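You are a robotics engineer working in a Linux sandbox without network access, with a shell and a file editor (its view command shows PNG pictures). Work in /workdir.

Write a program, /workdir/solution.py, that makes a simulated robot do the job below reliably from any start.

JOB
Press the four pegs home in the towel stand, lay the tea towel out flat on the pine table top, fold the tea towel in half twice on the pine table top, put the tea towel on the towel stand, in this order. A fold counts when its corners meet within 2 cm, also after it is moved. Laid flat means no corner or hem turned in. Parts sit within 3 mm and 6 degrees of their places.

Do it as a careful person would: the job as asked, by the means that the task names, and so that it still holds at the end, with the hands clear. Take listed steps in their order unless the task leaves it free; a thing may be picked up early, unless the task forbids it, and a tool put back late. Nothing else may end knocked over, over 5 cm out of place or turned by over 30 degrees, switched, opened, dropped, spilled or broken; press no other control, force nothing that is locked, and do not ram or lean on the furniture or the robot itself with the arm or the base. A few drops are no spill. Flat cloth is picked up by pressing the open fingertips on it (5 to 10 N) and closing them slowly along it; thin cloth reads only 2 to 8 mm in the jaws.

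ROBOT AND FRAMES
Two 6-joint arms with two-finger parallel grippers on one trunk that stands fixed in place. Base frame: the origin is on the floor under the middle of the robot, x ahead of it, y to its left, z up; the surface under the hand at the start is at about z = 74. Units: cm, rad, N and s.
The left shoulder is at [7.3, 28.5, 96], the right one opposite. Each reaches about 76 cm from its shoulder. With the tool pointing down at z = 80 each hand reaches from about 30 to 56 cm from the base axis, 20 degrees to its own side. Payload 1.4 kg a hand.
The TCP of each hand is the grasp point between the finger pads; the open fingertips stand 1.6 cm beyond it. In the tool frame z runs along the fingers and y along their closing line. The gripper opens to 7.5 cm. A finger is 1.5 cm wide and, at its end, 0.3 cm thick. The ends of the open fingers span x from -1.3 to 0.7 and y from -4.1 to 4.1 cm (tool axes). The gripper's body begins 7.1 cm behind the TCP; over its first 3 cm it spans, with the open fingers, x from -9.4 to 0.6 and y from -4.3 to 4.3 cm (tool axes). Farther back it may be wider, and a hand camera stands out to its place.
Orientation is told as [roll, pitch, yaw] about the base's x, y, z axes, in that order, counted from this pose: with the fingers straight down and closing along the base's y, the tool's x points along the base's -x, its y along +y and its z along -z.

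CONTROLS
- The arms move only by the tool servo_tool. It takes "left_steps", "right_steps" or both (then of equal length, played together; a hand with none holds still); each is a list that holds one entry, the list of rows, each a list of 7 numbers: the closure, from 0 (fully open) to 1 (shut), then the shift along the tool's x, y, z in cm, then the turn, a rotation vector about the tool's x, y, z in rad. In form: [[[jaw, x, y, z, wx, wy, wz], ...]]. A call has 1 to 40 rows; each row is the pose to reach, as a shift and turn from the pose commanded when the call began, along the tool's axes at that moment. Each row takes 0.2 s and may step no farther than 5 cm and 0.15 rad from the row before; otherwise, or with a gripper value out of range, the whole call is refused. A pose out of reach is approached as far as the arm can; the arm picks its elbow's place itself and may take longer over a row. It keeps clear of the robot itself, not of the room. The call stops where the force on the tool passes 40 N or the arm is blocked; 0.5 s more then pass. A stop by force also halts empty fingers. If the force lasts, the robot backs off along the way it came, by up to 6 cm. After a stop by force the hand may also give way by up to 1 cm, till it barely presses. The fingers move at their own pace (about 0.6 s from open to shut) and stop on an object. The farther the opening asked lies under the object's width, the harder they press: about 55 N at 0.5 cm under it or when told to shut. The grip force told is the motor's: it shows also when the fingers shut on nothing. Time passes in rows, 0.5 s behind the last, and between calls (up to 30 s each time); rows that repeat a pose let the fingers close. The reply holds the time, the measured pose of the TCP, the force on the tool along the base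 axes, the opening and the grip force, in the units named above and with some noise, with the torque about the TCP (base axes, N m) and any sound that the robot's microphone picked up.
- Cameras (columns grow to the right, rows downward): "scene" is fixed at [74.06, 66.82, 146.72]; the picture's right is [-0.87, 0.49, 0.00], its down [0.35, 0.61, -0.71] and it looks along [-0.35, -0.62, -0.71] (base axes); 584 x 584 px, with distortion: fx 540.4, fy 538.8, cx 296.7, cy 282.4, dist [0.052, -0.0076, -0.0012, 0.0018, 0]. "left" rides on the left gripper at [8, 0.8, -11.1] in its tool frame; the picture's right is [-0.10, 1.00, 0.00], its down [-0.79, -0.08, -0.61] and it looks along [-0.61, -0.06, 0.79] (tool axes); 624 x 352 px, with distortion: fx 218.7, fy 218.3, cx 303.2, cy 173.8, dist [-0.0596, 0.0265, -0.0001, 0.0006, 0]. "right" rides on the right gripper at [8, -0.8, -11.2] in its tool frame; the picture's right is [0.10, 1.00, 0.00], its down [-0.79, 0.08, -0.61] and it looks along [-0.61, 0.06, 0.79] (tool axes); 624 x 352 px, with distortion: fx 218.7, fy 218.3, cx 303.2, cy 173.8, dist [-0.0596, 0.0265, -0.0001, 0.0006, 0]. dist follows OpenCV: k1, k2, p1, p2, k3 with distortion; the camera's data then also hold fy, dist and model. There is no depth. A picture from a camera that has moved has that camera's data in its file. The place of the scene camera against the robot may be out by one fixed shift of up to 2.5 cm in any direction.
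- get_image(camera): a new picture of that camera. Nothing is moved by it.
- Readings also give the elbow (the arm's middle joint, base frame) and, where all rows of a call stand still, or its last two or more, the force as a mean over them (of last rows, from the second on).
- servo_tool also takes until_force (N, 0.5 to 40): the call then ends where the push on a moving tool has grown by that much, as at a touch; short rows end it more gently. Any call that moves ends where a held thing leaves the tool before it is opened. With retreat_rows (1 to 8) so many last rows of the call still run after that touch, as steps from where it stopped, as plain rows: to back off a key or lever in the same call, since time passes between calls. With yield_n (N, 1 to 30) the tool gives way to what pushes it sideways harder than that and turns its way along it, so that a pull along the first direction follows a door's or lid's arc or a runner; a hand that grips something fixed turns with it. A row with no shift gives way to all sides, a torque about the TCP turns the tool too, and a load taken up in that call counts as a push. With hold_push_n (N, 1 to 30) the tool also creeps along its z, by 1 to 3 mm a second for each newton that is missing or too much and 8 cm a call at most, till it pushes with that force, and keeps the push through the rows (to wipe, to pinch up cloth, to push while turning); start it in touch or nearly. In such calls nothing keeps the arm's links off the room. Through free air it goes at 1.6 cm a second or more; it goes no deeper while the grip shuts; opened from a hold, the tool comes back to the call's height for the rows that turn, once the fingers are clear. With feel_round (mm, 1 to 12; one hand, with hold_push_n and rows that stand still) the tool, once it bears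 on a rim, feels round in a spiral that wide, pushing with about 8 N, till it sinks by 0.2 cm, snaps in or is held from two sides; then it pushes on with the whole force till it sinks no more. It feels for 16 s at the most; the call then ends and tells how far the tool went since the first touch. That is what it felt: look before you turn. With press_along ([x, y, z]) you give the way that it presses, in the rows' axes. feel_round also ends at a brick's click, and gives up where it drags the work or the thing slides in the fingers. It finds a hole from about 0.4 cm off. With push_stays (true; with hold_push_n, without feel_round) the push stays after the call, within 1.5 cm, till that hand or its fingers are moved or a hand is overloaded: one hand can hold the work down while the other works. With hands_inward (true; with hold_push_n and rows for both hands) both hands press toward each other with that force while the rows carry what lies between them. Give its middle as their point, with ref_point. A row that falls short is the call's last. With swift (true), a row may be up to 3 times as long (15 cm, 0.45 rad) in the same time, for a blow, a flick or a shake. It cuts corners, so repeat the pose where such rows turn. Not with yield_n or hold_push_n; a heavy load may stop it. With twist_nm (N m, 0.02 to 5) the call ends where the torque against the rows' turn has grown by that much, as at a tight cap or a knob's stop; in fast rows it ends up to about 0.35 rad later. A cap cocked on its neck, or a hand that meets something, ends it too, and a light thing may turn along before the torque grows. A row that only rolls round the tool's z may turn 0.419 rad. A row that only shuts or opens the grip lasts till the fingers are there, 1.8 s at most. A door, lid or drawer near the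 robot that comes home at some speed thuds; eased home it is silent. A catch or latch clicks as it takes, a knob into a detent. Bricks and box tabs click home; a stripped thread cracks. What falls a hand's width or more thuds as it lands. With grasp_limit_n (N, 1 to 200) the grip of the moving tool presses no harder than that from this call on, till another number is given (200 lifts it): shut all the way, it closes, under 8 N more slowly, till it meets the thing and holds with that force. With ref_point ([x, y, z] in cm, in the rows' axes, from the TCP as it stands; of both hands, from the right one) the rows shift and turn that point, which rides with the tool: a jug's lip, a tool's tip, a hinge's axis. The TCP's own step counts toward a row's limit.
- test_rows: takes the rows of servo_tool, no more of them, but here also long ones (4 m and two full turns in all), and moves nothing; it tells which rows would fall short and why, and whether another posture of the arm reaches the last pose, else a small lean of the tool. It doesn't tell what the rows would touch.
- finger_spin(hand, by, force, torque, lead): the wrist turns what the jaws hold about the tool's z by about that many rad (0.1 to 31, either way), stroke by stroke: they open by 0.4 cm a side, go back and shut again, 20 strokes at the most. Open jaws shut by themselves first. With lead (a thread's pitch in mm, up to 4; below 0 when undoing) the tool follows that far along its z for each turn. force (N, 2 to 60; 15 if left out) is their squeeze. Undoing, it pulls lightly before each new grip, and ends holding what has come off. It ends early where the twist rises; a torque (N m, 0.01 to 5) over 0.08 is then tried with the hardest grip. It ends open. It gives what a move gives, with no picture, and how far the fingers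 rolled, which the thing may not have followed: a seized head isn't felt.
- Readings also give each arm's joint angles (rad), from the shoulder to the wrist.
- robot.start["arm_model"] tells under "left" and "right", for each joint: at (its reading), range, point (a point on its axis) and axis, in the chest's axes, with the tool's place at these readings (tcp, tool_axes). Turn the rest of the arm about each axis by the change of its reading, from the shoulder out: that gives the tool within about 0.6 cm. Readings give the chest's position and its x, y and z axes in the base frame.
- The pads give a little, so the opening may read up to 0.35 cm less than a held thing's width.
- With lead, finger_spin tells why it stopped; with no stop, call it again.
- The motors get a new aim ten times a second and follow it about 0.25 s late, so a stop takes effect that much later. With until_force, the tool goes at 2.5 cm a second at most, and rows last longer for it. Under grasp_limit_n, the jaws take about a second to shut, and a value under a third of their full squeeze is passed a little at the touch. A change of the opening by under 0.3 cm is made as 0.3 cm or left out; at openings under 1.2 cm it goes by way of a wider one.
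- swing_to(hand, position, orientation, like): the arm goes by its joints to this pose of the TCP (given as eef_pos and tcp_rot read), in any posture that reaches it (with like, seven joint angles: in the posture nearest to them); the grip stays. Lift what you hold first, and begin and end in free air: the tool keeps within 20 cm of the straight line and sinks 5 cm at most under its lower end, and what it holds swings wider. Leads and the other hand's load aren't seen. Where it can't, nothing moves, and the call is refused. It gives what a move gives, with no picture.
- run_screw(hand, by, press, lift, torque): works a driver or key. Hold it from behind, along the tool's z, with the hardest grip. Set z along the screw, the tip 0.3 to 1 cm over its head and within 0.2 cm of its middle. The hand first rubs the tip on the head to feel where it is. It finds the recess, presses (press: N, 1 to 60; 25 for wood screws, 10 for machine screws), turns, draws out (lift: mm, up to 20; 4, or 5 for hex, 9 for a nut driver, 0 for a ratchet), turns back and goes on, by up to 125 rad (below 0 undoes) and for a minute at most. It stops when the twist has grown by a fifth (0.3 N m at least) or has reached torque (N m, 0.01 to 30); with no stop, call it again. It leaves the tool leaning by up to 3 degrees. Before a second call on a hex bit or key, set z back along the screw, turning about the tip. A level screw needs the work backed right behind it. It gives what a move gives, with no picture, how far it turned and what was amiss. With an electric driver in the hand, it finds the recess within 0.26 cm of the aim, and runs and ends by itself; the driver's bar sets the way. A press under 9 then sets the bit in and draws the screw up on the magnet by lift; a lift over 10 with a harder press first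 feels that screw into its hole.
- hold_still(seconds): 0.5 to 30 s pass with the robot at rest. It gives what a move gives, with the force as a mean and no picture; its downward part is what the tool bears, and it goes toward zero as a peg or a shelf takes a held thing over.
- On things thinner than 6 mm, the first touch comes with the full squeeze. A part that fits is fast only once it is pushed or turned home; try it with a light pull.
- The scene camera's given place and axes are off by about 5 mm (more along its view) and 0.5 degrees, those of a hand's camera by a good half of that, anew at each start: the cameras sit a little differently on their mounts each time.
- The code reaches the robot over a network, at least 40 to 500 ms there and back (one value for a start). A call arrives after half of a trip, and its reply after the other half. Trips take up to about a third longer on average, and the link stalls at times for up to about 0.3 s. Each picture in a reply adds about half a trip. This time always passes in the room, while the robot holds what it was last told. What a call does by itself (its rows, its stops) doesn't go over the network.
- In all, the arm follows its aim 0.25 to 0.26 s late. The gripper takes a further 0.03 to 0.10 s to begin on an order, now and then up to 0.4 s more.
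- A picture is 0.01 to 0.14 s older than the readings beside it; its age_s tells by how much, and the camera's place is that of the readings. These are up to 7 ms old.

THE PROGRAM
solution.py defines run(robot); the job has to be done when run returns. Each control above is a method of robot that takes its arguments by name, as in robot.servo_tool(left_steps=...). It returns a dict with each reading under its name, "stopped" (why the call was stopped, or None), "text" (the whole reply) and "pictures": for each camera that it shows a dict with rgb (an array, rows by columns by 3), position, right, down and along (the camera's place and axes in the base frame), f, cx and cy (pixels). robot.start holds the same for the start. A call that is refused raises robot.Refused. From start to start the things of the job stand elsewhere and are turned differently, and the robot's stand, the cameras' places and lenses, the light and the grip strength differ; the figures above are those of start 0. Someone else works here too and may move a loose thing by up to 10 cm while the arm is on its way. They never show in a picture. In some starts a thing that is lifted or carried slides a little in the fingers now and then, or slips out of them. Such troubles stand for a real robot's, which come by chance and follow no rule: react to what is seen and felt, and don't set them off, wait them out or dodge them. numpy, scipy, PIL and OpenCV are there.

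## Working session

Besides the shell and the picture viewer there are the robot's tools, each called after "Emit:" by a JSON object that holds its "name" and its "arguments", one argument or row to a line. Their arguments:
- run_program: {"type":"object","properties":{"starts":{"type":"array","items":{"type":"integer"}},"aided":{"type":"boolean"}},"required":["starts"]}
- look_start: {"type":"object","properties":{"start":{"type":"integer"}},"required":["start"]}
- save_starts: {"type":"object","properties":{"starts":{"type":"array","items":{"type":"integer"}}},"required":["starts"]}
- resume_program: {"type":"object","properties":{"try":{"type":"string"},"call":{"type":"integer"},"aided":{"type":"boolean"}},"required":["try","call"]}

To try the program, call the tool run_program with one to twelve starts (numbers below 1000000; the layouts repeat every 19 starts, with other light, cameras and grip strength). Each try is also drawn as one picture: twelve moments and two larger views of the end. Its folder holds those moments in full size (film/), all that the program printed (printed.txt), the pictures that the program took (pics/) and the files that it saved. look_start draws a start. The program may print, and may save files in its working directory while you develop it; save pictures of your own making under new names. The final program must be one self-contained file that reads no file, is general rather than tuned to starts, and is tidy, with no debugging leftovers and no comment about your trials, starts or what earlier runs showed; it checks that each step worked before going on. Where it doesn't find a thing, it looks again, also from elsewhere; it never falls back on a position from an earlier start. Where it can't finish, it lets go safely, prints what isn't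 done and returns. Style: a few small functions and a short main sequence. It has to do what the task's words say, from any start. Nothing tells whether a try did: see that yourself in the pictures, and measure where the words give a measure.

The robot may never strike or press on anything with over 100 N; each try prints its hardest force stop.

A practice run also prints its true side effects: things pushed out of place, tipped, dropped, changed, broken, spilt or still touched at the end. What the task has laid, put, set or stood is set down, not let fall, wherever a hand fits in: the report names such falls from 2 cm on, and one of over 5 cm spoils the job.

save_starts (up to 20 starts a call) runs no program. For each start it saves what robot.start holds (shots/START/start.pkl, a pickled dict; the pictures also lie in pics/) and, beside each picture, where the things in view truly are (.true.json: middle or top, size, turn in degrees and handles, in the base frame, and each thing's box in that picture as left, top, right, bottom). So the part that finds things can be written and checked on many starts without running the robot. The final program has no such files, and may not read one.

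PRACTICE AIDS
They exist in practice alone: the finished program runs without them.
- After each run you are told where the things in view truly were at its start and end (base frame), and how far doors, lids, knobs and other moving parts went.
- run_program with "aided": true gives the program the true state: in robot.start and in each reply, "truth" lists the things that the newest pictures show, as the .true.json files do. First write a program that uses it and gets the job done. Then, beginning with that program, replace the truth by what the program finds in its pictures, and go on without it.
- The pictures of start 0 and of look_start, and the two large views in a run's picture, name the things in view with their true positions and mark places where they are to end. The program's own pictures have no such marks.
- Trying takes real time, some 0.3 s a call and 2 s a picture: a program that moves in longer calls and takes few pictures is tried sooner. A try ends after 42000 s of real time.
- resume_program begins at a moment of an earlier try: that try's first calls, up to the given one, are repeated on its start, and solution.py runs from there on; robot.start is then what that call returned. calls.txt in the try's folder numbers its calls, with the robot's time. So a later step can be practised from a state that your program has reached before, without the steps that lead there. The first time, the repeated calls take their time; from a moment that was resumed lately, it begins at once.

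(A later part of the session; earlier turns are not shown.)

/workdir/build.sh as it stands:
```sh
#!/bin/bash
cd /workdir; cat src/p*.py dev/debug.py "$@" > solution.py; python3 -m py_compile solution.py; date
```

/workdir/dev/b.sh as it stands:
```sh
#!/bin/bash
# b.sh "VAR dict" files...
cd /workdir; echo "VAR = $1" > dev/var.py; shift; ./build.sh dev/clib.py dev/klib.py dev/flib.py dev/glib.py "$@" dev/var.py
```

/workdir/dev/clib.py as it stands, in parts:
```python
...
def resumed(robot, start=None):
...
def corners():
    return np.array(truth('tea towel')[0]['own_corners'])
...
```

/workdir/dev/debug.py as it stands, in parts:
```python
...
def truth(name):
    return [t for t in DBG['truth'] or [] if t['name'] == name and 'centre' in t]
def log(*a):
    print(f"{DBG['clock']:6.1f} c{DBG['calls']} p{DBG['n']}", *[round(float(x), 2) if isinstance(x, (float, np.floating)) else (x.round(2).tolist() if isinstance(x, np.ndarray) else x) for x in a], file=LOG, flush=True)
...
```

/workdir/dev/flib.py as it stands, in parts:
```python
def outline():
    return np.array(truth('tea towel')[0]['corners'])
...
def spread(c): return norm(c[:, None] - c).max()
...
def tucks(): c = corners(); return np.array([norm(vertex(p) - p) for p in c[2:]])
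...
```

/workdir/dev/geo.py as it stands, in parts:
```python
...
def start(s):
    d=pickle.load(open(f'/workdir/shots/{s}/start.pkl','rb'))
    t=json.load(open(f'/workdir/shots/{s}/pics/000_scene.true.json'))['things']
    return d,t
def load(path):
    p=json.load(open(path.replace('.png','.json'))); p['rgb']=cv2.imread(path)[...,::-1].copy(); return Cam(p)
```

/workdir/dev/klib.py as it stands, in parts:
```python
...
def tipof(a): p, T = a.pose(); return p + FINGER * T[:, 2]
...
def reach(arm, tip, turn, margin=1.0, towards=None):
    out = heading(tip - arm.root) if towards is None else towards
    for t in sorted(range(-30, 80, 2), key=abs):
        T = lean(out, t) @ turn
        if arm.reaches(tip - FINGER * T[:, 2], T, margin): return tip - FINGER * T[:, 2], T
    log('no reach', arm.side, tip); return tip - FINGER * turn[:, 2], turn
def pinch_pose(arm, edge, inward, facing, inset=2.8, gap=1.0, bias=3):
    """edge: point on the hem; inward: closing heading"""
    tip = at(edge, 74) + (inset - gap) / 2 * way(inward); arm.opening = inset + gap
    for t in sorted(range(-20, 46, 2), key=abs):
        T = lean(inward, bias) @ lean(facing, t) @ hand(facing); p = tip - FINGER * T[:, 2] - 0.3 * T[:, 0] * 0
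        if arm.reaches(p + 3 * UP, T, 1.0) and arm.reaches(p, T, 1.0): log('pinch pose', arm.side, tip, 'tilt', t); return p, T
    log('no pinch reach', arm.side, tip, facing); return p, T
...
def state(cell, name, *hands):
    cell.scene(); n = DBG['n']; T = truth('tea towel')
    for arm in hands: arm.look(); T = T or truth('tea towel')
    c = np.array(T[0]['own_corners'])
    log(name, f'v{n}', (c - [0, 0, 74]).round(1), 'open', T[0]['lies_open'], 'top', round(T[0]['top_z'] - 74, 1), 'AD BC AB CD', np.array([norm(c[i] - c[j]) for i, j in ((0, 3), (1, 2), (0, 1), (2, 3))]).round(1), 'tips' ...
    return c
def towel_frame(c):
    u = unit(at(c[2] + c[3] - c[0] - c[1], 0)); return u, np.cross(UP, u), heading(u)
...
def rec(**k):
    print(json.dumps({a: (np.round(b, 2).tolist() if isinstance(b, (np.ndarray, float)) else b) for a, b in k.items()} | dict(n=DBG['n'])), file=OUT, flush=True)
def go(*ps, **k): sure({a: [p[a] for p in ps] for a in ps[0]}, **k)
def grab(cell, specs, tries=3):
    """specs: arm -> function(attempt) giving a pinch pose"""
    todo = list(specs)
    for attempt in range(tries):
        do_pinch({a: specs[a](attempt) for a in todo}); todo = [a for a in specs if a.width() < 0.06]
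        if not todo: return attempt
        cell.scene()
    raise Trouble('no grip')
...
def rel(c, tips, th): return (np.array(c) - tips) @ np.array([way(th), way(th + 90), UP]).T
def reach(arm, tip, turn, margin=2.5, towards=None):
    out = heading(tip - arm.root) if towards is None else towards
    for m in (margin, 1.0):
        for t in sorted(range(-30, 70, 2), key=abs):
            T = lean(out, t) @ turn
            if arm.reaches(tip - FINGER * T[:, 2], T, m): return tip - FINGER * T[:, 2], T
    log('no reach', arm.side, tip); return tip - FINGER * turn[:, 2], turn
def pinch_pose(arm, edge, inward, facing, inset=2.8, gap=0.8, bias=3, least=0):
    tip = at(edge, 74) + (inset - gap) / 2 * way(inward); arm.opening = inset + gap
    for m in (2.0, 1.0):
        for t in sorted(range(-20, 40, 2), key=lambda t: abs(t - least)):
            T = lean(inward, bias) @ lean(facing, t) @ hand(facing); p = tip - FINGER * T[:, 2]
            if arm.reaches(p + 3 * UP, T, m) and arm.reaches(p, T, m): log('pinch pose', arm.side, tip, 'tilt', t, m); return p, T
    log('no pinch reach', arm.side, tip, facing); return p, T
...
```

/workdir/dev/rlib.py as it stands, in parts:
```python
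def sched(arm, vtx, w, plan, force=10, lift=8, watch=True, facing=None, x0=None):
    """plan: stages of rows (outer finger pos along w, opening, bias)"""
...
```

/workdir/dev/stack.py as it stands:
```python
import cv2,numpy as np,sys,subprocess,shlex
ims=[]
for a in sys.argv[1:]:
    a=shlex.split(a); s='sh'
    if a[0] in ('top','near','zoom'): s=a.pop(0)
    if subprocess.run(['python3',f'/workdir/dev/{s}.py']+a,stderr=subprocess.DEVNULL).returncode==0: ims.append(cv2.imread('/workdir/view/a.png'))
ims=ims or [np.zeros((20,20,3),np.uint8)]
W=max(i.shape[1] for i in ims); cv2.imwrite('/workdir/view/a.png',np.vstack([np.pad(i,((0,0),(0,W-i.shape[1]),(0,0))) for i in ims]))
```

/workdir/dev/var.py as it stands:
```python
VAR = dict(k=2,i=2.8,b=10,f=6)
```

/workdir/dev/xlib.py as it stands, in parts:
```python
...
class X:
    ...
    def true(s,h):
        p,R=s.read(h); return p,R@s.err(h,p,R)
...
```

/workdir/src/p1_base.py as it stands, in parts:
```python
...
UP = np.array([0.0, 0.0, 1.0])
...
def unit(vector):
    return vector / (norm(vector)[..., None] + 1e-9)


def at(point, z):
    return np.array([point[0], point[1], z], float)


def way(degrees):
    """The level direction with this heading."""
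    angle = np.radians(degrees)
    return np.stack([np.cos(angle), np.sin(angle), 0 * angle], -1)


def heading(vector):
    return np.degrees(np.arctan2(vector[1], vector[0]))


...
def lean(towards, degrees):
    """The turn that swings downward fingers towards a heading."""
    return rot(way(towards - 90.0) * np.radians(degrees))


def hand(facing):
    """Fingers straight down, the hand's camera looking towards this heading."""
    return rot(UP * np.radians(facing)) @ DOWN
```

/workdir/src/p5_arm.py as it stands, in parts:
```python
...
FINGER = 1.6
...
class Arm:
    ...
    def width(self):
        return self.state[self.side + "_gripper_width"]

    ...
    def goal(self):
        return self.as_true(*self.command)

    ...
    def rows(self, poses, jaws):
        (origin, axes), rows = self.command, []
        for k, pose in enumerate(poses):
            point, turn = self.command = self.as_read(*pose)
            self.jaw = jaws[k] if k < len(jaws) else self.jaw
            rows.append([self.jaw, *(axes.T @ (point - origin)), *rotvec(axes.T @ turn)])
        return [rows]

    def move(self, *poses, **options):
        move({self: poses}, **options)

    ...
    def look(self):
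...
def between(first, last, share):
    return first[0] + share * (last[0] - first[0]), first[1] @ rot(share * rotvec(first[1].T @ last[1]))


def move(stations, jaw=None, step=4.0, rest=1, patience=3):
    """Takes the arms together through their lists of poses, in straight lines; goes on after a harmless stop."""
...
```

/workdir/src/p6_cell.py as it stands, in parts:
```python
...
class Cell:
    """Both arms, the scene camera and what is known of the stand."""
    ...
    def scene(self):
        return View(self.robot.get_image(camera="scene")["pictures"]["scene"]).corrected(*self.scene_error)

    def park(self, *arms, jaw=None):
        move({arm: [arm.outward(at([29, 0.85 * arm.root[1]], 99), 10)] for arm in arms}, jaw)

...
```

View /workdir/view/a.png

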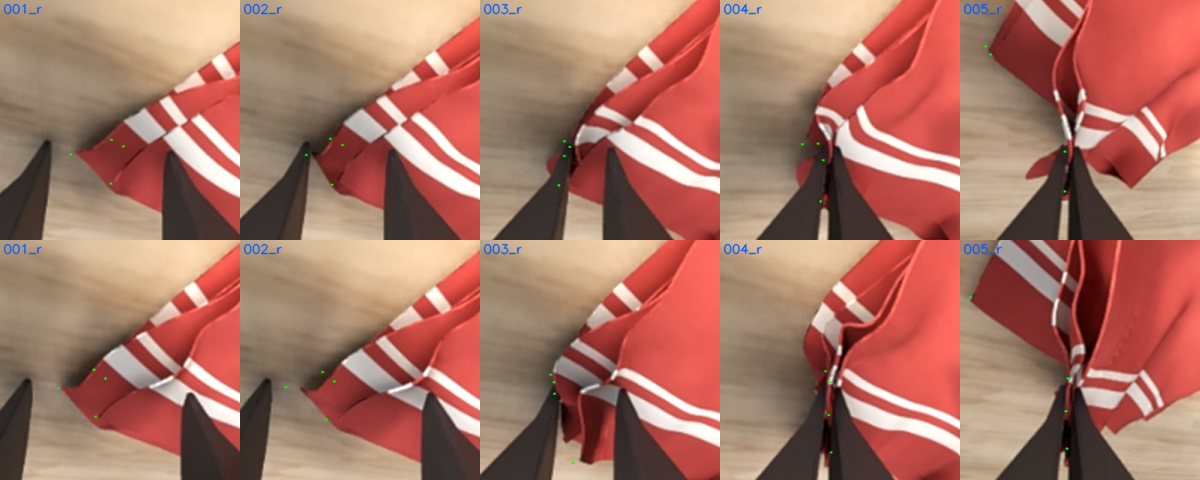

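```bash
cd /workdir; cat > dev/r2.py <<'EOF'
def experiment(robot):
    cell = resumed(robot, 0); R, L = cell.right, cell.left; c = corners(); o = outline(); v = VAR; arm = R
    S, K, K2, E = c[1:3].mean(0), o[1], o[2], o[3]
    if v['at'] == 'hem': d = heading(S - E) + 90; P = S + 4 * unit(at(E - S, 0)); P = P + way(d) * min(0, (c[0] - P) @ way(d))
    i = v['i']; rows = [(i - o + v['over'] * min(1, 2.5 * (1 - o / (i + 0.8))), o, min(v['b'] + np.degrees(np.arcsin(min(v['th'] / max(o, 0.1), 1))), 14)) for o in np.linspace(i + 0.8, 0, 10)]; plan = [rows[:4], rows[4:7], rows[7:] + rows[-1:]]
    sched(arm, P, d, plan, v['f'])
    arm.look(); c = corners(); print(v, arm.width(), rel(c, tipof(arm), d).round(1).tolist(), round(spread(c), 1))
EOF
dev/b.sh "dict(at='hem',i=5,th=0.4,b=1,over=0.8,f=6)" dev/rlib.py dev/r2.py
```

```text
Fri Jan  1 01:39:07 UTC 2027
```

Emit:
{"name": "resume_program", "arguments": {
  "try": "048_start0",
  "call": 277,
  "aided": true
}}

```text
start 0: the program ran to its end; ended at 429 s after 13 calls; force stops 0; side effects: tea towel is still touched; picture: runs/053_start0/film.png
truly, at the start (base frame, cm): towel stand middle [47.8, 27.0, 74.8], turned -93.0 degrees; pine peg middle [35.9, -19.9, 77.4], turned -88.0 degrees; pine peg middle [36.2, -25.0, 77.4], turned -88.0 degrees; pine peg middle [36.4, -30.2, 77.4], turned -88.0 degrees; pine peg middle [36.6, -35.4, 77.4], turned -88.0 degrees; tea towel middle [58.4, -30.1, 75.2], its own corners [[44.1, -16.2, 74.1], [46.0, -40.5, 74.1], [71.2, -42.8, 74.1], [70.9, -19.5, 74.1]], 48% lying open; pine table top top [69.5, 40.0, 74.0], turned -90.0 degrees; towel stand top [47.8, 27.0, 75.7], turned -93.0 degrees; peg tray middle [36.3, -27.6, 74.6], turned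 -88.0 degrees
truly, at the end (base frame, cm): towel stand middle [47.9, 27.0, 74.8], turned -94.0 degrees; pine peg middle [59.4, 14.1, 77.5], turned -39.0 degrees; pine peg middle [34.9, 15.6, 77.5], turned -42.0 degrees; pine peg middle [60.8, 38.5, 77.5], turned 0.0 degrees; pine peg middle [36.4, 40.0, 77.5], turned 28.0 degrees; tea towel middle [52.6, -2.9, 76.3], its own corners [[58.3, -12.5, 82.1], [56.1, -11.8, 79.9], [57.7, -12.9, 74.1], [59.1, -11.2, 81.8]], 24% lying open; pine table top top [69.5, 40.0, 74.0], turned -90.0 degrees; towel stand top [47.9, 27.0, 75.7], turned -94.0 degrees; peg tray middle [36.3, -27.7, 74.6], turned -88.0 degrees
{'at': 'hem', 'i': 5, 'th': 0.4, 'b': 1, 'over': 0.8, 'f': 6} 0.34 [[-2.6, -5.2, 1.1], [-2.6, -2.9, -1.1], [-3.1, -4.8, -6.9], [-1.1, -5.5, 0.8]] 8.0
real s 47
```

```bash
cd /workdir; cut -c1-250 runs/053*/log.txt; python3 dev/stack.py "053 1-5 240 table"
```

```text
 419.3 c3 p0 tilt 6 [outer -1.4 side 0.2 z -0.01 bias 3.8 o 5.82]
 421.1 c5 p1 [outer 0.2 side 0.2 z -0.01 bias 4.2 o 3.89]
 423.1 c7 p2   !! servo_tool None stopped in row 3 (right hand): the held thing left the tool; the commanded pose is now the measured one
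 424.2 c8 p2 [outer 2.5 side 0.5 z 0.05 bias 10.6 o 1.92]
 426.0 c10 p3 [outer 5.3 side 1.2 z 0.27 bias 14.1 o 0.35]
```

View /workdir/view/a.png

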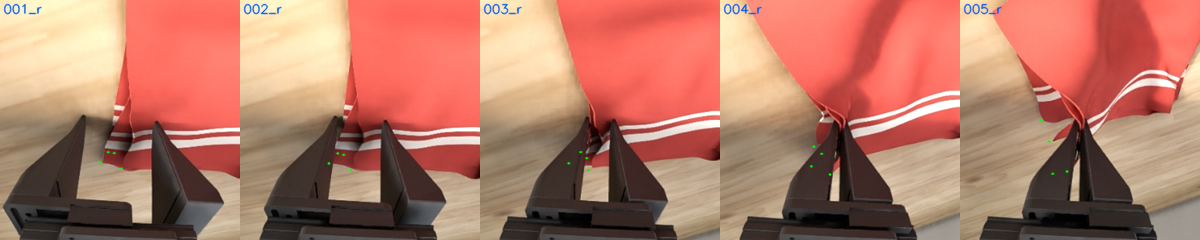

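```bash
cd /workdir
cat > dev/lay.py <<'EOF'
import json,glob,numpy as np,cv2
way=lambda d:np.array([np.cos(np.radians(d)),np.sin(np.radians(d))])
im=np.full((700,900,3),255,np.uint8); px=lambda p:(int(450-(p[1]-0)*8),int(690-(p[0]-10)*8))
cv2.polylines(im,[np.array([px(p) for p in [(95,-44),(30,-44),(30,55)]])],False,(0,0,0),2)
for s in range(19):
    f=glob.glob(f'shots/{s}/**/*scene*.true.json',recursive=True)[0]; T=json.load(open(f)); T=T if isinstance(T,list) else list(T.values())[0]
    g=lambda n:[t for t in T if t['name']==n and 'centre' in t][0]
    S,Y=g('towel stand'),g('peg tray'); c=np.array(S['centre'][:2]); y=(S['yaw']+45)%90-45
    C=np.array([c+19.8*way(y+a) for a in (-135,-45,45,135)]); tc=np.array(Y['centre'][:2]); ty=(Y['yaw']+45)%90-45
    D=np.array([tc+a*4.5*way(ty)+b*11*way(ty+90) for a,b in ((-1,1),(1,1),(1,-1),(-1,-1))])
    cv2.polylines(im,[np.array([px(p) for p in C])],True,(0,90,180),1); cv2.polylines(im,[np.array([px(p) for p in D])],True,(90,90,90),1)
    print(s,c.round(0),round(y),'NR',C[0].round(1),'FR',C[1].round(1),'tray NL',D[0].round(1),'FL',D[1].round(1),'gap',*[round((C@way(t)).min()-(D@way(t)).max(),1) for t in (50,60,70,80,90)])
for r in ((6,30),(6,-30)):
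    for R in (49,61): cv2.circle(im,px(r),R*8,(0,160,0),1)
cv2.imwrite('view/a.png',cv2.resize(im,None,fx=.7,fy=.7,interpolation=cv2.INTER_AREA))
EOF
python3 dev/lay.py
```

```text
Traceback (most recent call last):
  File "/workdir/dev/lay.py", line 8, in <module>
    S,Y=g('towel stand'),g('peg tray'); c=np.array(S['centre'][:2]); y=(S['yaw']+45)%90-45
        ~^^^^^^^^^^^^^^^
  File "/workdir/dev/lay.py", line 7, in <lambda>
    g=lambda n:[t for t in T if t['name']==n and 'centre' in t][0]
                           ^
TypeError: 'float' object is not iterable
```

View /workdir/view/a.png

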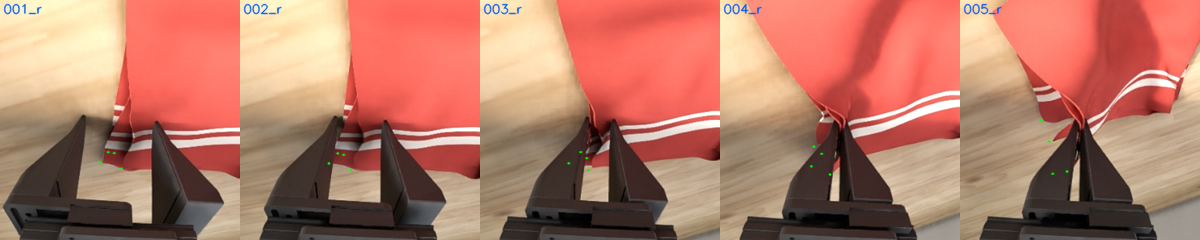

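```bash
cd /workdir; f=$(ls shots/0/pics/*scene*.true.json); head -c 300 $f; echo; sed -i 's/else list(T.values())\[0\]/else [v for v in T.values() if isinstance(v,list)][0]/' dev/lay.py; python3 dev/lay.py
```

```text
{"time_s": 0.0, "things": [{"name": "towel stand", "centre": [47.8, 27.0, 74.8], "size": [28.0, 28.0, 1.7], "yaw": -93.0, "tilt": 0, "foot_top_z": [74.0, 75.7], "box": [207, 295, 456, 510]}, {"name": "pine peg", "centre": [35.9, -19.9, 77.4], "size": [1.8, 1.8, 6.0], "yaw": -88.0, "tilt": 0, "foot_t
0 [48. 27.] -3 NR [33.1 13.8] FR [61.  12.3] tray NL [ 31.4 -16.8] FL [ 40.4 -16.4] gap 18.4 22.5 25.9 28.5 28.7
1 [52. 34.] -21 NR [33.5 25.9] FR [59.7 15.9] tray NL [ 33.4 -20.3] FL [ 42.4 -20.9] gap 30.2 36.2 40.5 39.3 36.2
2 [50. 41.] 8 NR [37.8 25.6] FR [65.5 29.5] tray NL [ 33.2 -16. ] FL [ 42.1 -16.8] gap 29.7 34.6 38.4 41.0 41.6
3 [51. 34.] 25 NR [44.3 15.5] FR [69.7 27.3] tray NL [ 31.4 -20.2] FL [ 40.4 -20. ] gap 29.7 32.7 34.7 35.7 35.5
4 [52. 24.] -26 NR [33.4 17.8] FR [58.5  5.5] tray NL [ 31.7 -18. ] FL [ 40.7 -17.4] gap 22.2 26.8 27.6 25.6 22.9
5 [50. 34.] 21 NR [41.4 16.1] FR [67.6 26.1] tray NL [ 33.9 -20.1] FL [ 42.9 -20.6] gap 27.2 31.0 34.0 35.9 36.2
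6 [50. 34.] -7 NR [34.4 21.7] FR [62.2 18.3] tray NL [ 31.2 -16.4] FL [ 40.2 -16.2] gap 25.3 29.9 33.7 36.3 34.5
7 [49. 41.] 16 NR [39.3 23.7] FR [66.2 31.4] tray NL [ 33.3 -20. ] FL [ 42.3 -20.6] gap 32.1 36.9 40.6 43.1 43.7
8 [50. 30.] 18 NR [41.2 12.7] FR [67.8 21.3] tray NL [ 33.  -16.8] FL [ 42. -17.] gap 22.2 25.3 27.6 29.1 29.5
9 [50. 36.] -5 NR [34.8 22.9] FR [62.7 20.4] tray NL [ 33.2 -21. ] FL [ 42.2 -20.8] gap 28.7 34.2 38.5 41.8 41.3
10 [51. 30.] 15 NR [41.5 12.4] FR [68.5 19.6] tray NL [ 32.1 -16.7] FL [ 41.1 -16.2] gap 22.1 24.9 26.9 28.2 28.5
11 [52. 37.] -10 NR [35.3 26. ] FR [62.9 21.2] tray NL [ 32.6 -17.5] FL [ 41.6 -18.1] gap 29.8 35.1 39.4 42.4 38.7
12 [52. 35.] 19 NR [42.9 16.8] FR [69.4 25.9] tray NL [ 31.5 -21.2] FL [ 40.5 -20.7] gap 30.3 33.7 36.0 37.3 37.5
13 [51. 27.] -21 NR [33.  18.7] FR [59.2  8.7] tray NL [ 32.7 -16.4] FL [ 41.7 -16.8] gap 21.6 26.4 29.9 28.1 25.2
14 [52. 28.] -16 NR [34.9 18.2] FR [61.8 10.5] tray NL [ 32.3 -20.3] FL [ 41.3 -20.5] gap 25.5 30.3 34.2 34.1 30.8
15 [52. 41.] -14 NR [34.7 30.9] FR [61.9 24.1] tray NL [ 32.2 -16. ] FL [ 41.2 -15.8] gap 31.6 37.2 41.7 42.9 40.0
16 [50. 39.] 9 NR [37.9 23.2] FR [65.5 27.6] tray NL [ 32.1 -20.4] FL [ 41.1 -20.6] gap 31.4 36.3 40.0 42.5 43.6
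17 [49. 34.] 16 NR [39.6 16.9] FR [66.5 24.6] tray NL [ 32.4 -20.3] FL [ 41.4 -20.1] gap 27.2 31.1 34.2 36.1 37.0
18 [51. 36.] 22 NR [43.4 17.8] FR [69.3 28.3] tray NL [ 33.  -17.8] FL [ 42.  -17.6] gap 28.0 31.3 33.7 35.1 35.4
```

View /workdir/view/a.png

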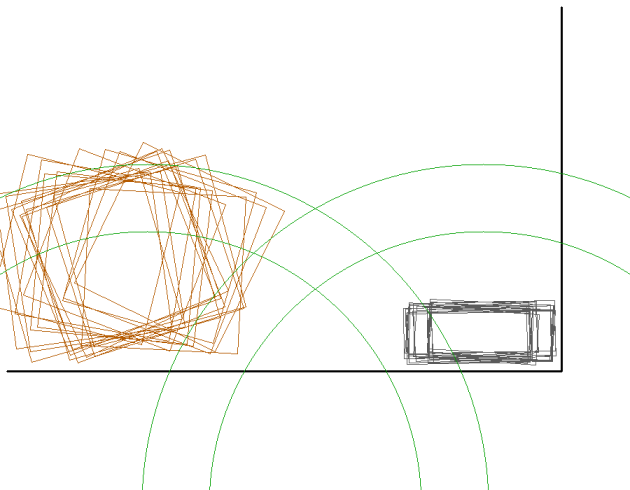

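```bash
cd /workdir
python3 - <<'EOF'
import json,glob,pickle
for s in range(19):
    T=json.load(open(glob.glob(f'/workdir/shots/{s}/pics/*scene*.true.json')[0]))['things']
    print(s,[(t.get('top') or t.get('centre'),t.get('size'),t.get('yaw')) for t in T if 'table' in t['name']],end='; ')
m=pickle.load(open('/workdir/shots/0/start.pkl','rb'))['arm_model']['left']; print(); print({k:m[k] for k in m if k in('range','at')})
EOF
cat > dev/r3.py <<'EOF'
def experiment(robot):
    cell = Cell(robot)
    for arm, ys, sg in ((cell.left, (-10, 9), -1), (cell.right, (-10,), 1)):
        for y in ys:
            for side in (-90, 90):
                for ln in (50, 65, 80):
                    res = []
                    for h in (0, 20, 40, 60, 80):
                        h *= sg; T = lean(h, ln) @ hand(h + side); p = np.array([29.3, y, 74]) - FINGER * T[:, 2]; keep = arm.command
                        rows = arm.rows([(p + 10 * UP, T), (p, T)], []); arm.command = keep
                        r = robot.test_rows(**{arm.side + '_steps': rows}); t = r['text']; res.append('ok' if 'short' not in t or 'no row' in t else t[:400])
                    log(arm.side, y, side, ln, res)
EOF
./build.sh dev/r3.py
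```

```text
0 [([69.5, 40.0, 74.0], [168.0, 79.0], -90.0)]; 1 [([69.5, 40.0, 74.0], [168.0, 79.0], -90.0)]; 2 [([69.5, 40.0, 74.0], [168.0, 79.0], -90.0)]; 3 [([69.5, 40.0, 74.0], [168.0, 79.0], -90.0)]; 4 [([69.5, 40.0, 74.0], [168.0, 79.0], -90.0)]; 5 [([69.5, 40.0, 74.0], [168.0, 79.0], -90.0)]; 6 [([69.5, 40.0, 74.0], [168.0, 79.0], -90.0)]; 7 [([69.5, 40.0, 74.0], [168.0, 79.0], -90.0)]; 8 [([69.5, 40.0, 74.0], [168.0, 79.0], -90.0)]; 9 [([69.5, 40.0, 74.0], [168.0, 79.0], -90.0)]; 10 [([69.5, 40.0, 74.0], [168.0, 79.0], -90.0)]; 11 [([69.5, 40.0, 74.0], [168.0, 79.0], -90.0)]; 12 [([69.5, 40.0, 74.0], [168.0, 79.0], -90.0)]; 13 [([69.5, 40.0, 74.0], [168.0, 79.0], -90.0)]; 14 [([69.5, 40.0, 74.0], [168.0, 79.0], -90.0)]; 15 [([69.5, 40.0, 74.0], [168.0, 79.0], -90.0)]; 16 [([69.5, 40.0, 74.0], [168.0, 79.0], -90.0)]; 17 [([69.5, 40.0, 74.0], [168.0, 79.0], -90.0)]; 18 [([69.5, 40.0, 74.0], [168.0, 79.0], -90.0)]; 
{'at': [0.83706, 0.42848, 0.0, 1.38003, 1.32662, 1.57551, 0.83357], 'range': [[-2.58309, 3.01942], [-1.53589, 2.05949], [0.0, 0.0], [0.03491, 3.05433], [-1.53589, 1.53589], [0.03491, 3.10669], [-2.05949, 2.05949]]}
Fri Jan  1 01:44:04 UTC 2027
```

Emit:
{"name": "run_program", "arguments": {
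  "starts": [0],
  "aided": true
}}

```text
start 0: the program ran to its end; ended at 19 s after 90 calls; force stops 0; side effects: none; picture: runs/054_start0/film.png
truly, at the start (base frame, cm): towel stand middle [47.8, 27.0, 74.8], turned -93.0 degrees; pine peg middle [35.9, -19.9, 77.4], turned -88.0 degrees; pine peg middle [36.2, -25.0, 77.4], turned -88.0 degrees; pine peg middle [36.4, -30.2, 77.4], turned -88.0 degrees; pine peg middle [36.6, -35.4, 77.4], turned -88.0 degrees; tea towel middle [58.4, -30.1, 75.2], its own corners [[44.1, -16.2, 74.1], [46.0, -40.5, 74.1], [71.2, -42.8, 74.1], [70.9, -19.5, 74.1]], 48% lying open; pine table top top [69.5, 40.0, 74.0], turned -90.0 degrees; towel stand top [47.8, 27.0, 75.7], turned -93.0 degrees; peg tray middle [36.3, -27.6, 74.6], turned -88.0 degrees
truly, at the end (base frame, cm): towel stand middle [47.8, 27.0, 74.8], turned -93.0 degrees; pine peg middle [35.9, -19.9, 77.4], turned -88.0 degrees; pine peg middle [36.2, -25.0, 77.4], turned -88.0 degrees; pine peg middle [36.4, -30.2, 77.4], turned -88.0 degrees; pine peg middle [36.6, -35.4, 77.4], turned -88.0 degrees; tea towel middle [58.4, -30.1, 75.2], its own corners [[44.1, -16.2, 74.1], [46.0, -40.5, 74.1], [71.2, -42.8, 74.1], [70.9, -19.5, 74.1]], 48% lying open; pine table top top [69.5, 40.0, 74.0], turned -90.0 degrees; towel stand top [47.8, 27.0, 75.7], turned -93.0 degrees; peg tray middle [36.3, -27.6, 74.6], turned -88.0 degrees
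real s 20
```

```bash
cd /workdir; head -c 2500 runs/054*/log.txt
```

```text
   0.0 c5 p0 left -10 -90 50 ["left hand would fall short: row 2 (row 2: the arm would meet the robot's body; short by 4.6 cm and 0.0 rad; no clear posture reaches the last pose from here; it does with the tool turned by [0.0, 0.262, 0.0] rad about the base axes)", "left hand would fall short: row 2 (row 2: the arm would meet the robot's body; short by 9.8 cm and 0.017 rad; no clear posture reaches the last pose from here; it does with the tool turned by [0.175, 0.489, 0.0] rad about the base axes)", "left hand would fall short: row 1, 2 (row 1: the arm would meet the robot's body; short by 1.2 cm and 0.192 rad; no clear posture reaches the last pose from here; it does with the tool turned by [0.175, 0.192, 0.0] rad about the base axes)", "left hand would fall short: row 1, 2 (row 1: the arm would meet the robot's body; short by 1.4 cm and 0.227 rad; no clear posture reaches the last pose from here; it does with the tool turned by [0.227, 0.14, 0.0] rad about the base axes)", 'ok']
   0.0 c10 p0 left -10 -90 65 ["left hand would fall short: row 2 (row 2: the arm would meet the robot's body; short by 9.0 cm and 0.0 rad; no clear posture reaches the last pose from here; it does with the tool turned by [0.0, 0.524, 0.0] rad about the base axes)", "left hand would fall short: row 1, 2 (row 1: the arm would meet the robot's body; short by 0.5 cm and 0.07 rad; no clear posture reaches the last pose from here)", "left hand would fall short: row 1, 2 (row 1: the arm would meet the robot's body; short by 2.3 cm and 0.349 rad; no clear posture reaches the last pose from here; it does with the tool turned by [0.122, 0.384, -0.332] rad about the base axes)", "left hand would fall short: row 1, 2 (row 1: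 the arm would meet the robot's body; short by 2.5 cm and 0.436 rad; no clear posture reaches the last pose from here; it does with the tool turned by [0.454, 0.262, 0.0] rad about the base axes)", "left hand would fall short: row 1, 2 (row 1: the arm would meet the robot's body; short by 2.2 cm and 0.419 rad; no clear posture reaches the last pose from here; it does with the tool turned by [0.262, 0.052, 0.0] rad about the base axes)"]
   0.0 c15 p0 left -10 -90 80 ["left hand would fall short: row 1, 2 (row 1: the arm would meet the robot's body; short by 1.4 cm and 0.175 rad; no clear posture reaches the last pose from here)", "left hand would fall short: row 1, 2 (row 1: the arm would meet the robot's body; short by 1.6 cm and 0.227 rad; no clear posture reaches the
```

```bash
cd /workdir; python3 - <<'EOF'
import re,ast,glob
for l in open(glob.glob('runs/054*/log.txt')[0]):
    h,r=l.split('[',1); r=ast.literal_eval('['+r); out=[]
    for t in r:
        if t=='ok': out.append('ok'); continue
        m=re.search(r'short: row ([\d, ]+) \(row \d: ([^;]*); short by ([\d.]+) cm and ([\d.]+)',t); w=m[2]; w='body' if 'body' in w else 'other' if 'other' in w else re.sub(r'[^\d]','',w)[:1] and 'J'+re.sub(r'[^\d]','',w)[:1] or w[:12]
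        out.append(f"r{m[1].replace(', ','')}:{w}:{m[3]}/{float(m[4])*57:.0f}"+('' if 'no clear' in t else '*'))
    print(*h.split()[3:],'|',*[o.ljust(18) for o in out])
EOF
cat dev/kin.py; python3 -c "
import pickle;print(pickle.load(open('/workdir/shots/0/start.pkl','rb'))['arm_model']['left'])"
```

```text
left -10 -90 50 | r2:body:4.6/0      r2:body:9.8/1      r12:body:1.2/11    r12:body:1.4/13    ok                
left -10 -90 65 | r2:body:9.0/0      r12:body:0.5/4     r12:body:2.3/20    r12:body:2.5/25    r12:body:2.2/24   
left -10 -90 80 | r12:body:1.4/10    r12:body:1.6/13    r12:body:2.7/24    r12:body:3.2/33    r12:body:3.2/35   
left -10 90 50 | r12:J6:4.9/31      r12:J6:1.6/9       r2:body:5.7/0      r2:body:5.4/0      ok                
left -10 90 65 | r12:J6:4.5/30      r2:body:8.9/1      r2:body:8.8/0      r2:body:8.7/0      ok                
left -10 90 80 | r12:J6:3.1/21      r12:body:1.6/10    r12:body:1.4/8     r12:body:1.3/7     r2:J4:5.6/0       
left 9 -90 50 | r2:body:4.6/0      r2:body:9.7/2      r12:body:1.0/11    r12:body:1.3/13    r12:J6:0.8/8      
left 9 -90 65 | r2:body:9.0/0      r12:body:0.5/4     r12:body:2.0/20    r12:body:2.3/25    r12:body:2.1/24   
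left 9 -90 80 | r12:body:1.2/10    r12:body:1.3/13    r12:body:2.4/24    r12:J3:3.2/34      r12:J3:4.4/50     
left 9 90 50 | r12:J6:2.2/17      r2:body:5.5/0      r2:body:5.7/0      r2:body:5.4/0      ok                
left 9 90 65 | r12:J6:1.9/15      r12:J3:1.6/10      r12:J3:1.2/7       r2:body:8.6/0      ok                
left 9 90 80 | r12:body:1.6/13    r12:J3:3.5/25      r12:J3:2.9/18      r12:J4:1.3/7       ok                
right -10 -90 50 | r12:J6:2.4/10      r2:body:5.5/0      r2:body:5.7/0      r2:body:5.4/0      ok                
right -10 -90 65 | r12:J3:1.9/9       r12:J3:3.6/15      r12:J3:2.1/8       r2:body:8.6/0      ok                
right -10 -90 80 | r12:J3:6.9/34      r12:J3:6.3/28      r12:J3:4.5/19      r12:body:1.5/6     ok                
right -10 90 50 | r12:other:8.6/38   r2:body:10.1/1     r12:body:1.3/8     r12:body:1.3/9     r12:J6:1.6/14     
right -10 90 65 | r12:other:10.0/47  r12:body:0.4/2     r12:body:2.5/16    r12:J3:4.2/30      r12:J3:3.3/26     
right -10 90 80 | r12:other:11.4/57  r12:the arm can':1.8/10 r12:J3:5.1/33      r12:J3:7.0/50      r12:J3:7.7/60     
import numpy as np
from scipy.spatial.transform import Rotation as Rot
DOWN = np.diag([-1.0, 1.0, -1.0])
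def rot(v): return Rot.from_rotvec(np.asarray(v,float)).as_matrix()
class Kin:
    def __init__(s, model, chest):
        s.at=np.array(model['at']); s.rng=np.array(model['range']); s.pt=np.array(model['point'])+chest
        s.ax=np.array(model['axis']); s.tcp=np.array(model['tcp'])+chest
        s.R0=Rot.from_matrix(np.array(model['tool_axes']).T).as_matrix()
        s.J=[0,1,3,4,5,6]
    def fk(s,q,jac=False):
        R=np.eye(3); t=np.zeros(3); A=[];P=[]
        for j in s.J:
            a=s.ax[j]/np.linalg.norm(s.ax[j])
            A.append(R@a); P.append(R@s.pt[j]+t)
            Q=rot(a*(q[j]-s.at[j]))
            t=t+R@(s.pt[j]-Q@s.pt[j]); R=R@Q
        p=R@s.tcp+t; R=R@s.R0
        if jac:
            A=np.array(A);P=np.array(P)
            return p,R,np.vstack([np.cross(A,p-P).T,A.T])
        return p,R
    def ik(s,p,R,q=None):
        q=np.array(s.at if q is None else q,float)
        for i in range(60):
            p0,R0,J=s.fk(q,True)
            e=np.r_[p-p0,20*Rot.from_matrix(R@R0.T).as_rotvec()]
            if np.linalg.norm(e)<0.02: break
            J=J*np.r_[1,1,1,20,20,20][:,None]
            d=J.T@np.linalg.solve(J@J.T+1.0*np.eye(6),e)
            d*=min(1,0.4/np.abs(d).max())
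            q[s.J]+=d; q=np.clip(q,s.rng[:,0],s.rng[:,1])
        return q,np.linalg.norm(e)
def aim(head,tilt,spin=0):
    "tool leaning forward by tilt along heading, spun about its z"
    return rot([0,0,head])@rot([0,-tilt,0])@DOWN@rot([0,0,spin])
{'at': [0.83706, 0.42848, 0.0, 1.38003, 1.32662, 1.57551, 0.83357], 'range': [[-2.58309, 3.01942], [-1.53589, 2.05949], [0.0, 0.0], [0.03491, 3.05433], [-1.53589, 1.53589], [0.03491, 3.10669], [-2.05949, 2.05949]], 'point': [[6.0, 30.0, -4.09], [7.34, 28.51, 0.0], [7.34, 28.51, 0.0], [14.68, 20.37, 24.01], [31.58, 1.64, 24.08], [34.25, -1.33, 16.7], [31.64, 1.6, 13.15]], 'axis': [[0.0, 0.0, -1.0], [0.7426, 0.6697, 0.0], [0.0, 0.0, 0.0], [0.7426, 0.6697, 0.0], [0.7426, 0.6697, 0.0], [0.6697, -0.7426, 0.0065], [-0.0078, 0.0016, 1.0]], 'slides': [False, False, False, False, False, False, False], 'tcp': [27.34, 1.59, 0.01], 'tool_axes': [[-1.0, 0.0033, -0.0078], [0.0034, 1.0, -0.0016], [0.0078, -0.0016, -1.0]]}
```

```bash
cd /workdir; cat > dev/r3.py <<'EOF'
def experiment(robot):
    cell = Cell(robot)
    for arm, ys, sg in ((cell.left, (-10, 9), -1), (cell.right, (-10,), 1)):
        for y in ys:
            for side in (-90, 90):
                for ln in (30, 38, 46, 54):
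                    res = []
                    for h in (-20, 0, 20, 40, 60, 70, 80):
                        h *= sg; T = lean(h, ln) @ hand(h + side); p = np.array([29., y, 73.5]) - FINGER * T[:, 2]; keep = arm.command
                        rows = arm.rows([(p + 10 * UP, T), (p, T)], []); arm.command = keep
                        t = robot.test_rows(**{arm.side + '_steps': rows})['text']
                        m = re.search(r'short: row ([\d, ]+) \(row \d: ([^;]*); short by ([\d.]+) cm and ([\d.]+)', t)
                        res.append('ok' if not m else m[1][0] + ('B' if 'body' in m[2] else 'O' if 'other' in m[2] else 'J' + re.sub(r'[^\d]', '', m[2])[:1]) + ':' + m[3])
                    log(arm.side[0], y, side, ln, *[r.ljust(8) for r in res])
EOF
./build.sh dev/r3.py
```

```text
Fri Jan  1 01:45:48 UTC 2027
```

Emit:
{"name": "run_program", "arguments": {
  "starts": [1],
  "aided": true
}}

```text
start 1: the program ran to its end; ended at 43 s after 168 calls; force stops 0; side effects: none; picture: runs/055_start1/film.png
truly, at the start (base frame, cm): towel stand middle [51.6, 34.0, 74.8], turned -111.0 degrees; pine peg middle [37.6, -23.8, 77.4], turned -94.0 degrees; pine peg middle [37.2, -29.0, 77.4], turned -94.0 degrees; pine peg middle [36.9, -34.2, 77.4], turned -94.0 degrees; pine peg middle [36.5, -39.4, 77.4], turned -94.0 degrees; tea towel middle [58.4, -30.1, 75.2], its own corners [[44.1, -16.2, 74.1], [46.0, -40.5, 74.1], [71.2, -42.8, 74.1], [70.9, -19.5, 74.1]], 48% lying open; pine table top top [69.5, 40.0, 74.0], turned -90.0 degrees; towel stand top [51.6, 34.0, 75.7], turned -111.0 degrees; peg tray middle [37.1, -31.6, 74.6], turned -94.0 degrees
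truly, at the end (base frame, cm): towel stand middle [51.6, 34.0, 74.8], turned -111.0 degrees; pine peg middle [37.6, -23.8, 77.4], turned -94.0 degrees; pine peg middle [37.2, -29.0, 77.4], turned -94.0 degrees; pine peg middle [36.9, -34.2, 77.4], turned -94.0 degrees; pine peg middle [36.5, -39.4, 77.4], turned -94.0 degrees; tea towel middle [58.4, -30.1, 75.2], its own corners [[44.1, -16.2, 74.1], [46.0, -40.5, 74.1], [71.2, -42.8, 74.1], [70.9, -19.5, 74.1]], 48% lying open; pine table top top [69.5, 40.0, 74.0], turned -90.0 degrees; towel stand top [51.6, 34.0, 75.7], turned -111.0 degrees; peg tray middle [37.1, -31.6, 74.6], turned -94.0 degrees
real s 41
```

```bash
cd /workdir; cut -d' ' -f7- runs/055*/log.txt; python3 -c "
import cv2,glob;im=cv2.imread(glob.glob('runs/055*/film.png')[0]);print(im.shape);h=im.shape[0];cv2.imwrite('view/a.png',cv2.resize(im[int(h*.55):],None,fx=.7,fy=.7))"
```

```text
l -10 -90 30 1O:13.4  1O:12.6  1O:11.9  1O:11.0  1O:9.1   1O:8.0   ok      
l -10 -90 38 1O:13.6  1O:12.9  1O:12.1  1O:10.3  1B:0.5   ok       ok      
l -10 -90 46 1O:14.1  1O:13.2  1O:12.3  1B:1.4   1B:1.5   1B:0.8   ok      
l -10 -90 54 1O:14.4  1O:13.6  1O:12.6  1B:2.1   1B:2.3   1B:2.2   2B:0.8  
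l -10 90 30 1J6:8.4  1J6:6.0  1J6:2.5  2B:1.9   2B:1.6   ok       ok      
l -10 90 38 1J6:8.5  1J6:6.2  1J6:2.5  2B:4.0   2B:3.5   2B:2.7   ok      
l -10 90 46 1J6:8.6  1J6:6.1  1J6:2.3  2B:5.5   2B:5.3   2B:4.5   ok      
l -10 90 54 1J6:8.6  1J6:5.9  1J6:1.7  2B:7.0   2B:7.0   2B:6.4   ok      
l 9 -90 30 ok       ok       ok       2B:9.5   2B:8.4   ok       1J6:0.8 
l 9 -90 38 ok       2B:0.6   2B:9.6   1B:0.4   1B:0.4   ok       1J6:0.9 
l 9 -90 46 2B:2.7   2B:3.9   1B:0.4   1B:1.1   1B:1.2   1B:0.9   1J6:0.9 
l 9 -90 54 2B:5.0   2B:6.4   1B:0.7   1B:1.7   1B:1.8   1B:1.8   1J6:0.8 
l 9 90 30 1J6:4.8  1J6:2.3  ok       2B:1.8   2B:1.6   ok       ok      
l 9 90 38 1J6:5.0  1J6:2.4  2B:2.9   2B:3.9   2B:3.4   2B:1.7   ok      
l 9 90 46 1J6:5.1  1J6:2.4  2B:5.1   2B:5.6   2B:5.3   2B:4.6   ok      
l 9 90 54 1J6:5.2  1J6:2.5  2B:7.0   2B:7.0   2B:7.0   2B:6.6   ok      
r -10 -90 30 1J6:4.9  1J6:2.1  ok       2B:1.8   2B:1.6   ok       ok      
r -10 -90 38 1J6:5.0  1J6:2.3  2B:2.8   2B:3.9   2B:3.5   2B:2.7   ok      
r -10 -90 46 1J6:5.2  1J6:2.3  2B:5.1   2B:5.5   2B:5.3   2B:4.6   ok      
r -10 -90 54 1J6:5.3  1J6:2.3  2J3:10.1 2B:7.0   2B:6.9   2B:6.5   ok      
r -10 90 30 1O:12.9  1O:8.2   1O:6.3   2B:9.3   2B:8.5   ok       1J6:1.1 
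r -10 90 38 1O:13.4  1O:8.7   1O:6.1   1B:0.5   1B:0.4   ok       1J6:1.1 
r -10 90 46 1O:14.0  1O:9.2   1B:0.5   1B:1.1   1B:1.3   ok       1J6:1.1 
r -10 90 54 1O:14.4  1O:9.9   1B:0.7   1B:1.8   1B:1.9   1B:1.9   1J6:1.1 
(1000, 1280, 3)
```

View /workdir/view/a.png

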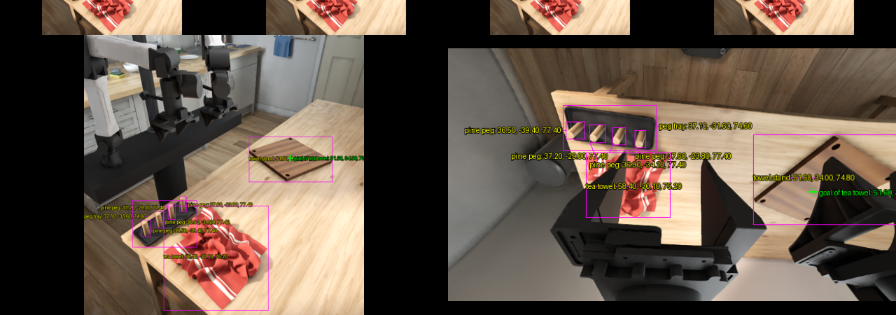

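```bash
cd /workdir
cat > dev/vlib.py <<'EOF'
def corridor(margin=2.0, over=3.4):
    S, Y = truth('towel stand')[0], truth('peg tray')[0]; y = (S['yaw'] + 45) % 90 - 45; ty = (Y['yaw'] + 45) % 90 - 45
    C = at(S['centre'], 74) + 19.8 * way(y + np.array([-135, -45])); F = at(Y['centre'], 74) + 4.5 * way(ty) + 11 * way(ty + 90)
    gap = lambda t: ((C - F) @ way(t)).min(); th = max(range(62, 77), key=lambda t: min(gap(t), 26) - 0.05 * t)
    margin = np.clip(gap(th) - 23.5, margin, 4); d = F @ way(th) + margin; x = 30 - over
    return at((x, (d - x * way(th)[0]) / way(th)[1]), 74), th
def fold_one(cell, D, t1, fl=(26, 30), f=2.7, slope=1.0):
    L, R = cell.left, cell.right; M0 = D + 17 * way(t1 - 90)
    cell.scene(); c = corners(); u, v, th = towel_frame(c); li = ri = 2.6
    n = grab(cell, {L: lambda k: pinch_pose(L, corners()[0], th - 45, th - 135, li + 0.3 * k), R: lambda k: pinch_pose(R, corners()[1], th + 45, th - 45, ri + 0.3 * k)})
    c = state(cell, 'gripped'); rec(kind='grip2', n_try=n, w=[L.width(), R.width()], rel=rel(c[:2], [tipof(L), tipof(R)], th))
    half = 17 - 0.707 * li + 0.2
    def pair(o, t, d, h, f=0, k=0):
        o = at(o, 74)
        return {L: reach(L, o + d * way(t) + half * way(t + 90) + h * UP, lean(t, f) @ lean(t - 45, fl[0] * k) @ hand(t - 90 - 45 * k)), R: reach(R, o + d * way(t) - half * way(t + 90) + h * UP, lean(t, f) @ lean(t + 45, fl[1] * k) @ hand(t - 90 + 45 * k))}
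    o0 = (c[0] + c[1]) / 2
    go(pair(o0, th, 4, 20, 20), pair((o0 + M0) / 2, (th + t1) / 2, -2, 42, 45), pair(M0, t1, -5, 42, 40), step=2.5, rest=3)
    c = state(cell, 'hang'); hang = rel(c[[3, 2]], at(M0, 74) - 5 * way(t1), t1)
    go(*[pair(M0, t1, *p) for p in [(-5, 40.3, 40), (5, 36.5, 40), (12.5, 30.5, 40), (19, 24, 40), (23.5, 18, 35), (13.5, 13, 20, 0.3)]], step=2)
    c = state(cell, 'back', L, R); t2 = heading(c[3] - c[2]) - 90; M = (c[2] + c[3]) / 2; e = 0.707 * f; c0 = c; tk = tucks()
    go(pair(M, t2, e + 6, 0.5 + 6 * slope, 10, 0.8), pair(M, t2, e + 2.5, 0.5 + 2.5 * slope, 0, 1), step=1.5)
    c = state(cell, 'near', L, R); t2 = heading(c[3] - c[2]) - 90; M = (c[2] + c[3]) / 2; c1 = c
    go(pair(M, t2, e, 1.4, 0, 1), step=1); tips = np.array([tipof(L), tipof(R)])
    slip_out([L, R]); c = state(cell, 'folded', L, R)
    rec(kind='fold', hang=hang, D=rel(c[3], D, t1), t=t2 - t1, tuck=tk, drag=rel(c[[3, 2]], c0[[3, 2]], t2)[:, 0], rel=rel(c[:2], tips, t2), miss=rel(c[:2], c[[3, 2]], t2))
def slip_out(arms, jaw=0.72, back=3.0):
    move({a: [a.goal()] for a in arms}, jaw)
    def path(a):
        p, T = a.goal(); y = T[:, 1] * np.sign(-T[2, 1]); out = unit(at(y, 0)); tip = p + FINGER * T[:, 2]; U = between((p, T), (p, hand(heading(-T[:, 0]))), 0.5 * (tip[0] < 33))[1]
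        return [reach(a, tip + back * out + 0.6 * UP, U, 1.5), reach(a, tip + back * out + 8 * UP, hand(heading(-T[:, 0])))]
    move({a: path(a) for a in arms}, step=1.5)
def experiment(robot):
    cell = resumed(robot, 0); cell.scene(); D, th = corridor(); log(D, th); fold_one(cell, D, th); cell.park(cell.left, cell.right); state(cell, 'parked')
EOF
dev/b.sh "{}" dev/vlib.py; grep -n "def park" -A8 src/p6_cell.py
```

```text
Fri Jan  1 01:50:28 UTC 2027
15:    def park(self, *arms, jaw=None):
16-        move({arm: [arm.outward(at([29, 0.85 * arm.root[1]], 99), 10)] for arm in arms}, jaw)
17-
18-    def stand_views(self):
19-        yield self.scene()
20-        for place, tilt in (([30, 26, 104], 20), ([36, 42, 106], 25), ([38, 14, 102], 20)):
21-            self.left.move(self.left.outward(place, tilt))
22-            yield self.left.look()
23-
```

Emit:
{"name": "resume_program", "arguments": {
  "try": "032_start0",
  "call": 197,
  "aided": true
}}

```text
start 0: the program ran to its end; ended at 306 s after 12 calls; force stops 0; side effects: tea towel is still touched; picture: runs/056_start0/film.png
truly, at the start (base frame, cm): towel stand middle [47.8, 27.0, 74.8], turned -93.0 degrees; pine peg middle [35.9, -19.9, 77.4], turned -88.0 degrees; pine peg middle [36.2, -25.0, 77.4], turned -88.0 degrees; pine peg middle [36.4, -30.2, 77.4], turned -88.0 degrees; pine peg middle [36.6, -35.4, 77.4], turned -88.0 degrees; tea towel middle [58.4, -30.1, 75.2], its own corners [[44.1, -16.2, 74.1], [46.0, -40.5, 74.1], [71.2, -42.8, 74.1], [70.9, -19.5, 74.1]], 48% lying open; pine table top top [69.5, 40.0, 74.0], turned -90.0 degrees; towel stand top [47.8, 27.0, 75.7], turned -93.0 degrees; peg tray middle [36.3, -27.6, 74.6], turned -88.0 degrees
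truly, at the end (base frame, cm): towel stand middle [47.9, 27.0, 74.8], turned -94.0 degrees; pine peg middle [59.3, 14.1, 77.5], turned -38.0 degrees; pine peg middle [34.9, 15.6, 77.5], turned -42.0 degrees; pine peg middle [60.8, 38.5, 77.5], turned 0.0 degrees; pine peg middle [36.4, 40.0, 77.5], turned 28.0 degrees; tea towel middle [42.7, -20.2, 97.1], its own corners [[30.6, -8.4, 115.8], [52.0, -31.1, 117.2], [55.7, -31.9, 78.3], [31.6, -8.3, 77.4]], 9% lying open; pine table top top [69.5, 40.0, 74.0], turned -90.0 degrees; towel stand top [47.9, 27.0, 75.7], turned -94.0 degrees
<run_path>.Trouble: left hand out of reach, approached as far as the arm can: row 1 (row 1: joint 4 at its end (1 is at the shoulder); short by 0.8 cm
real s 62
```

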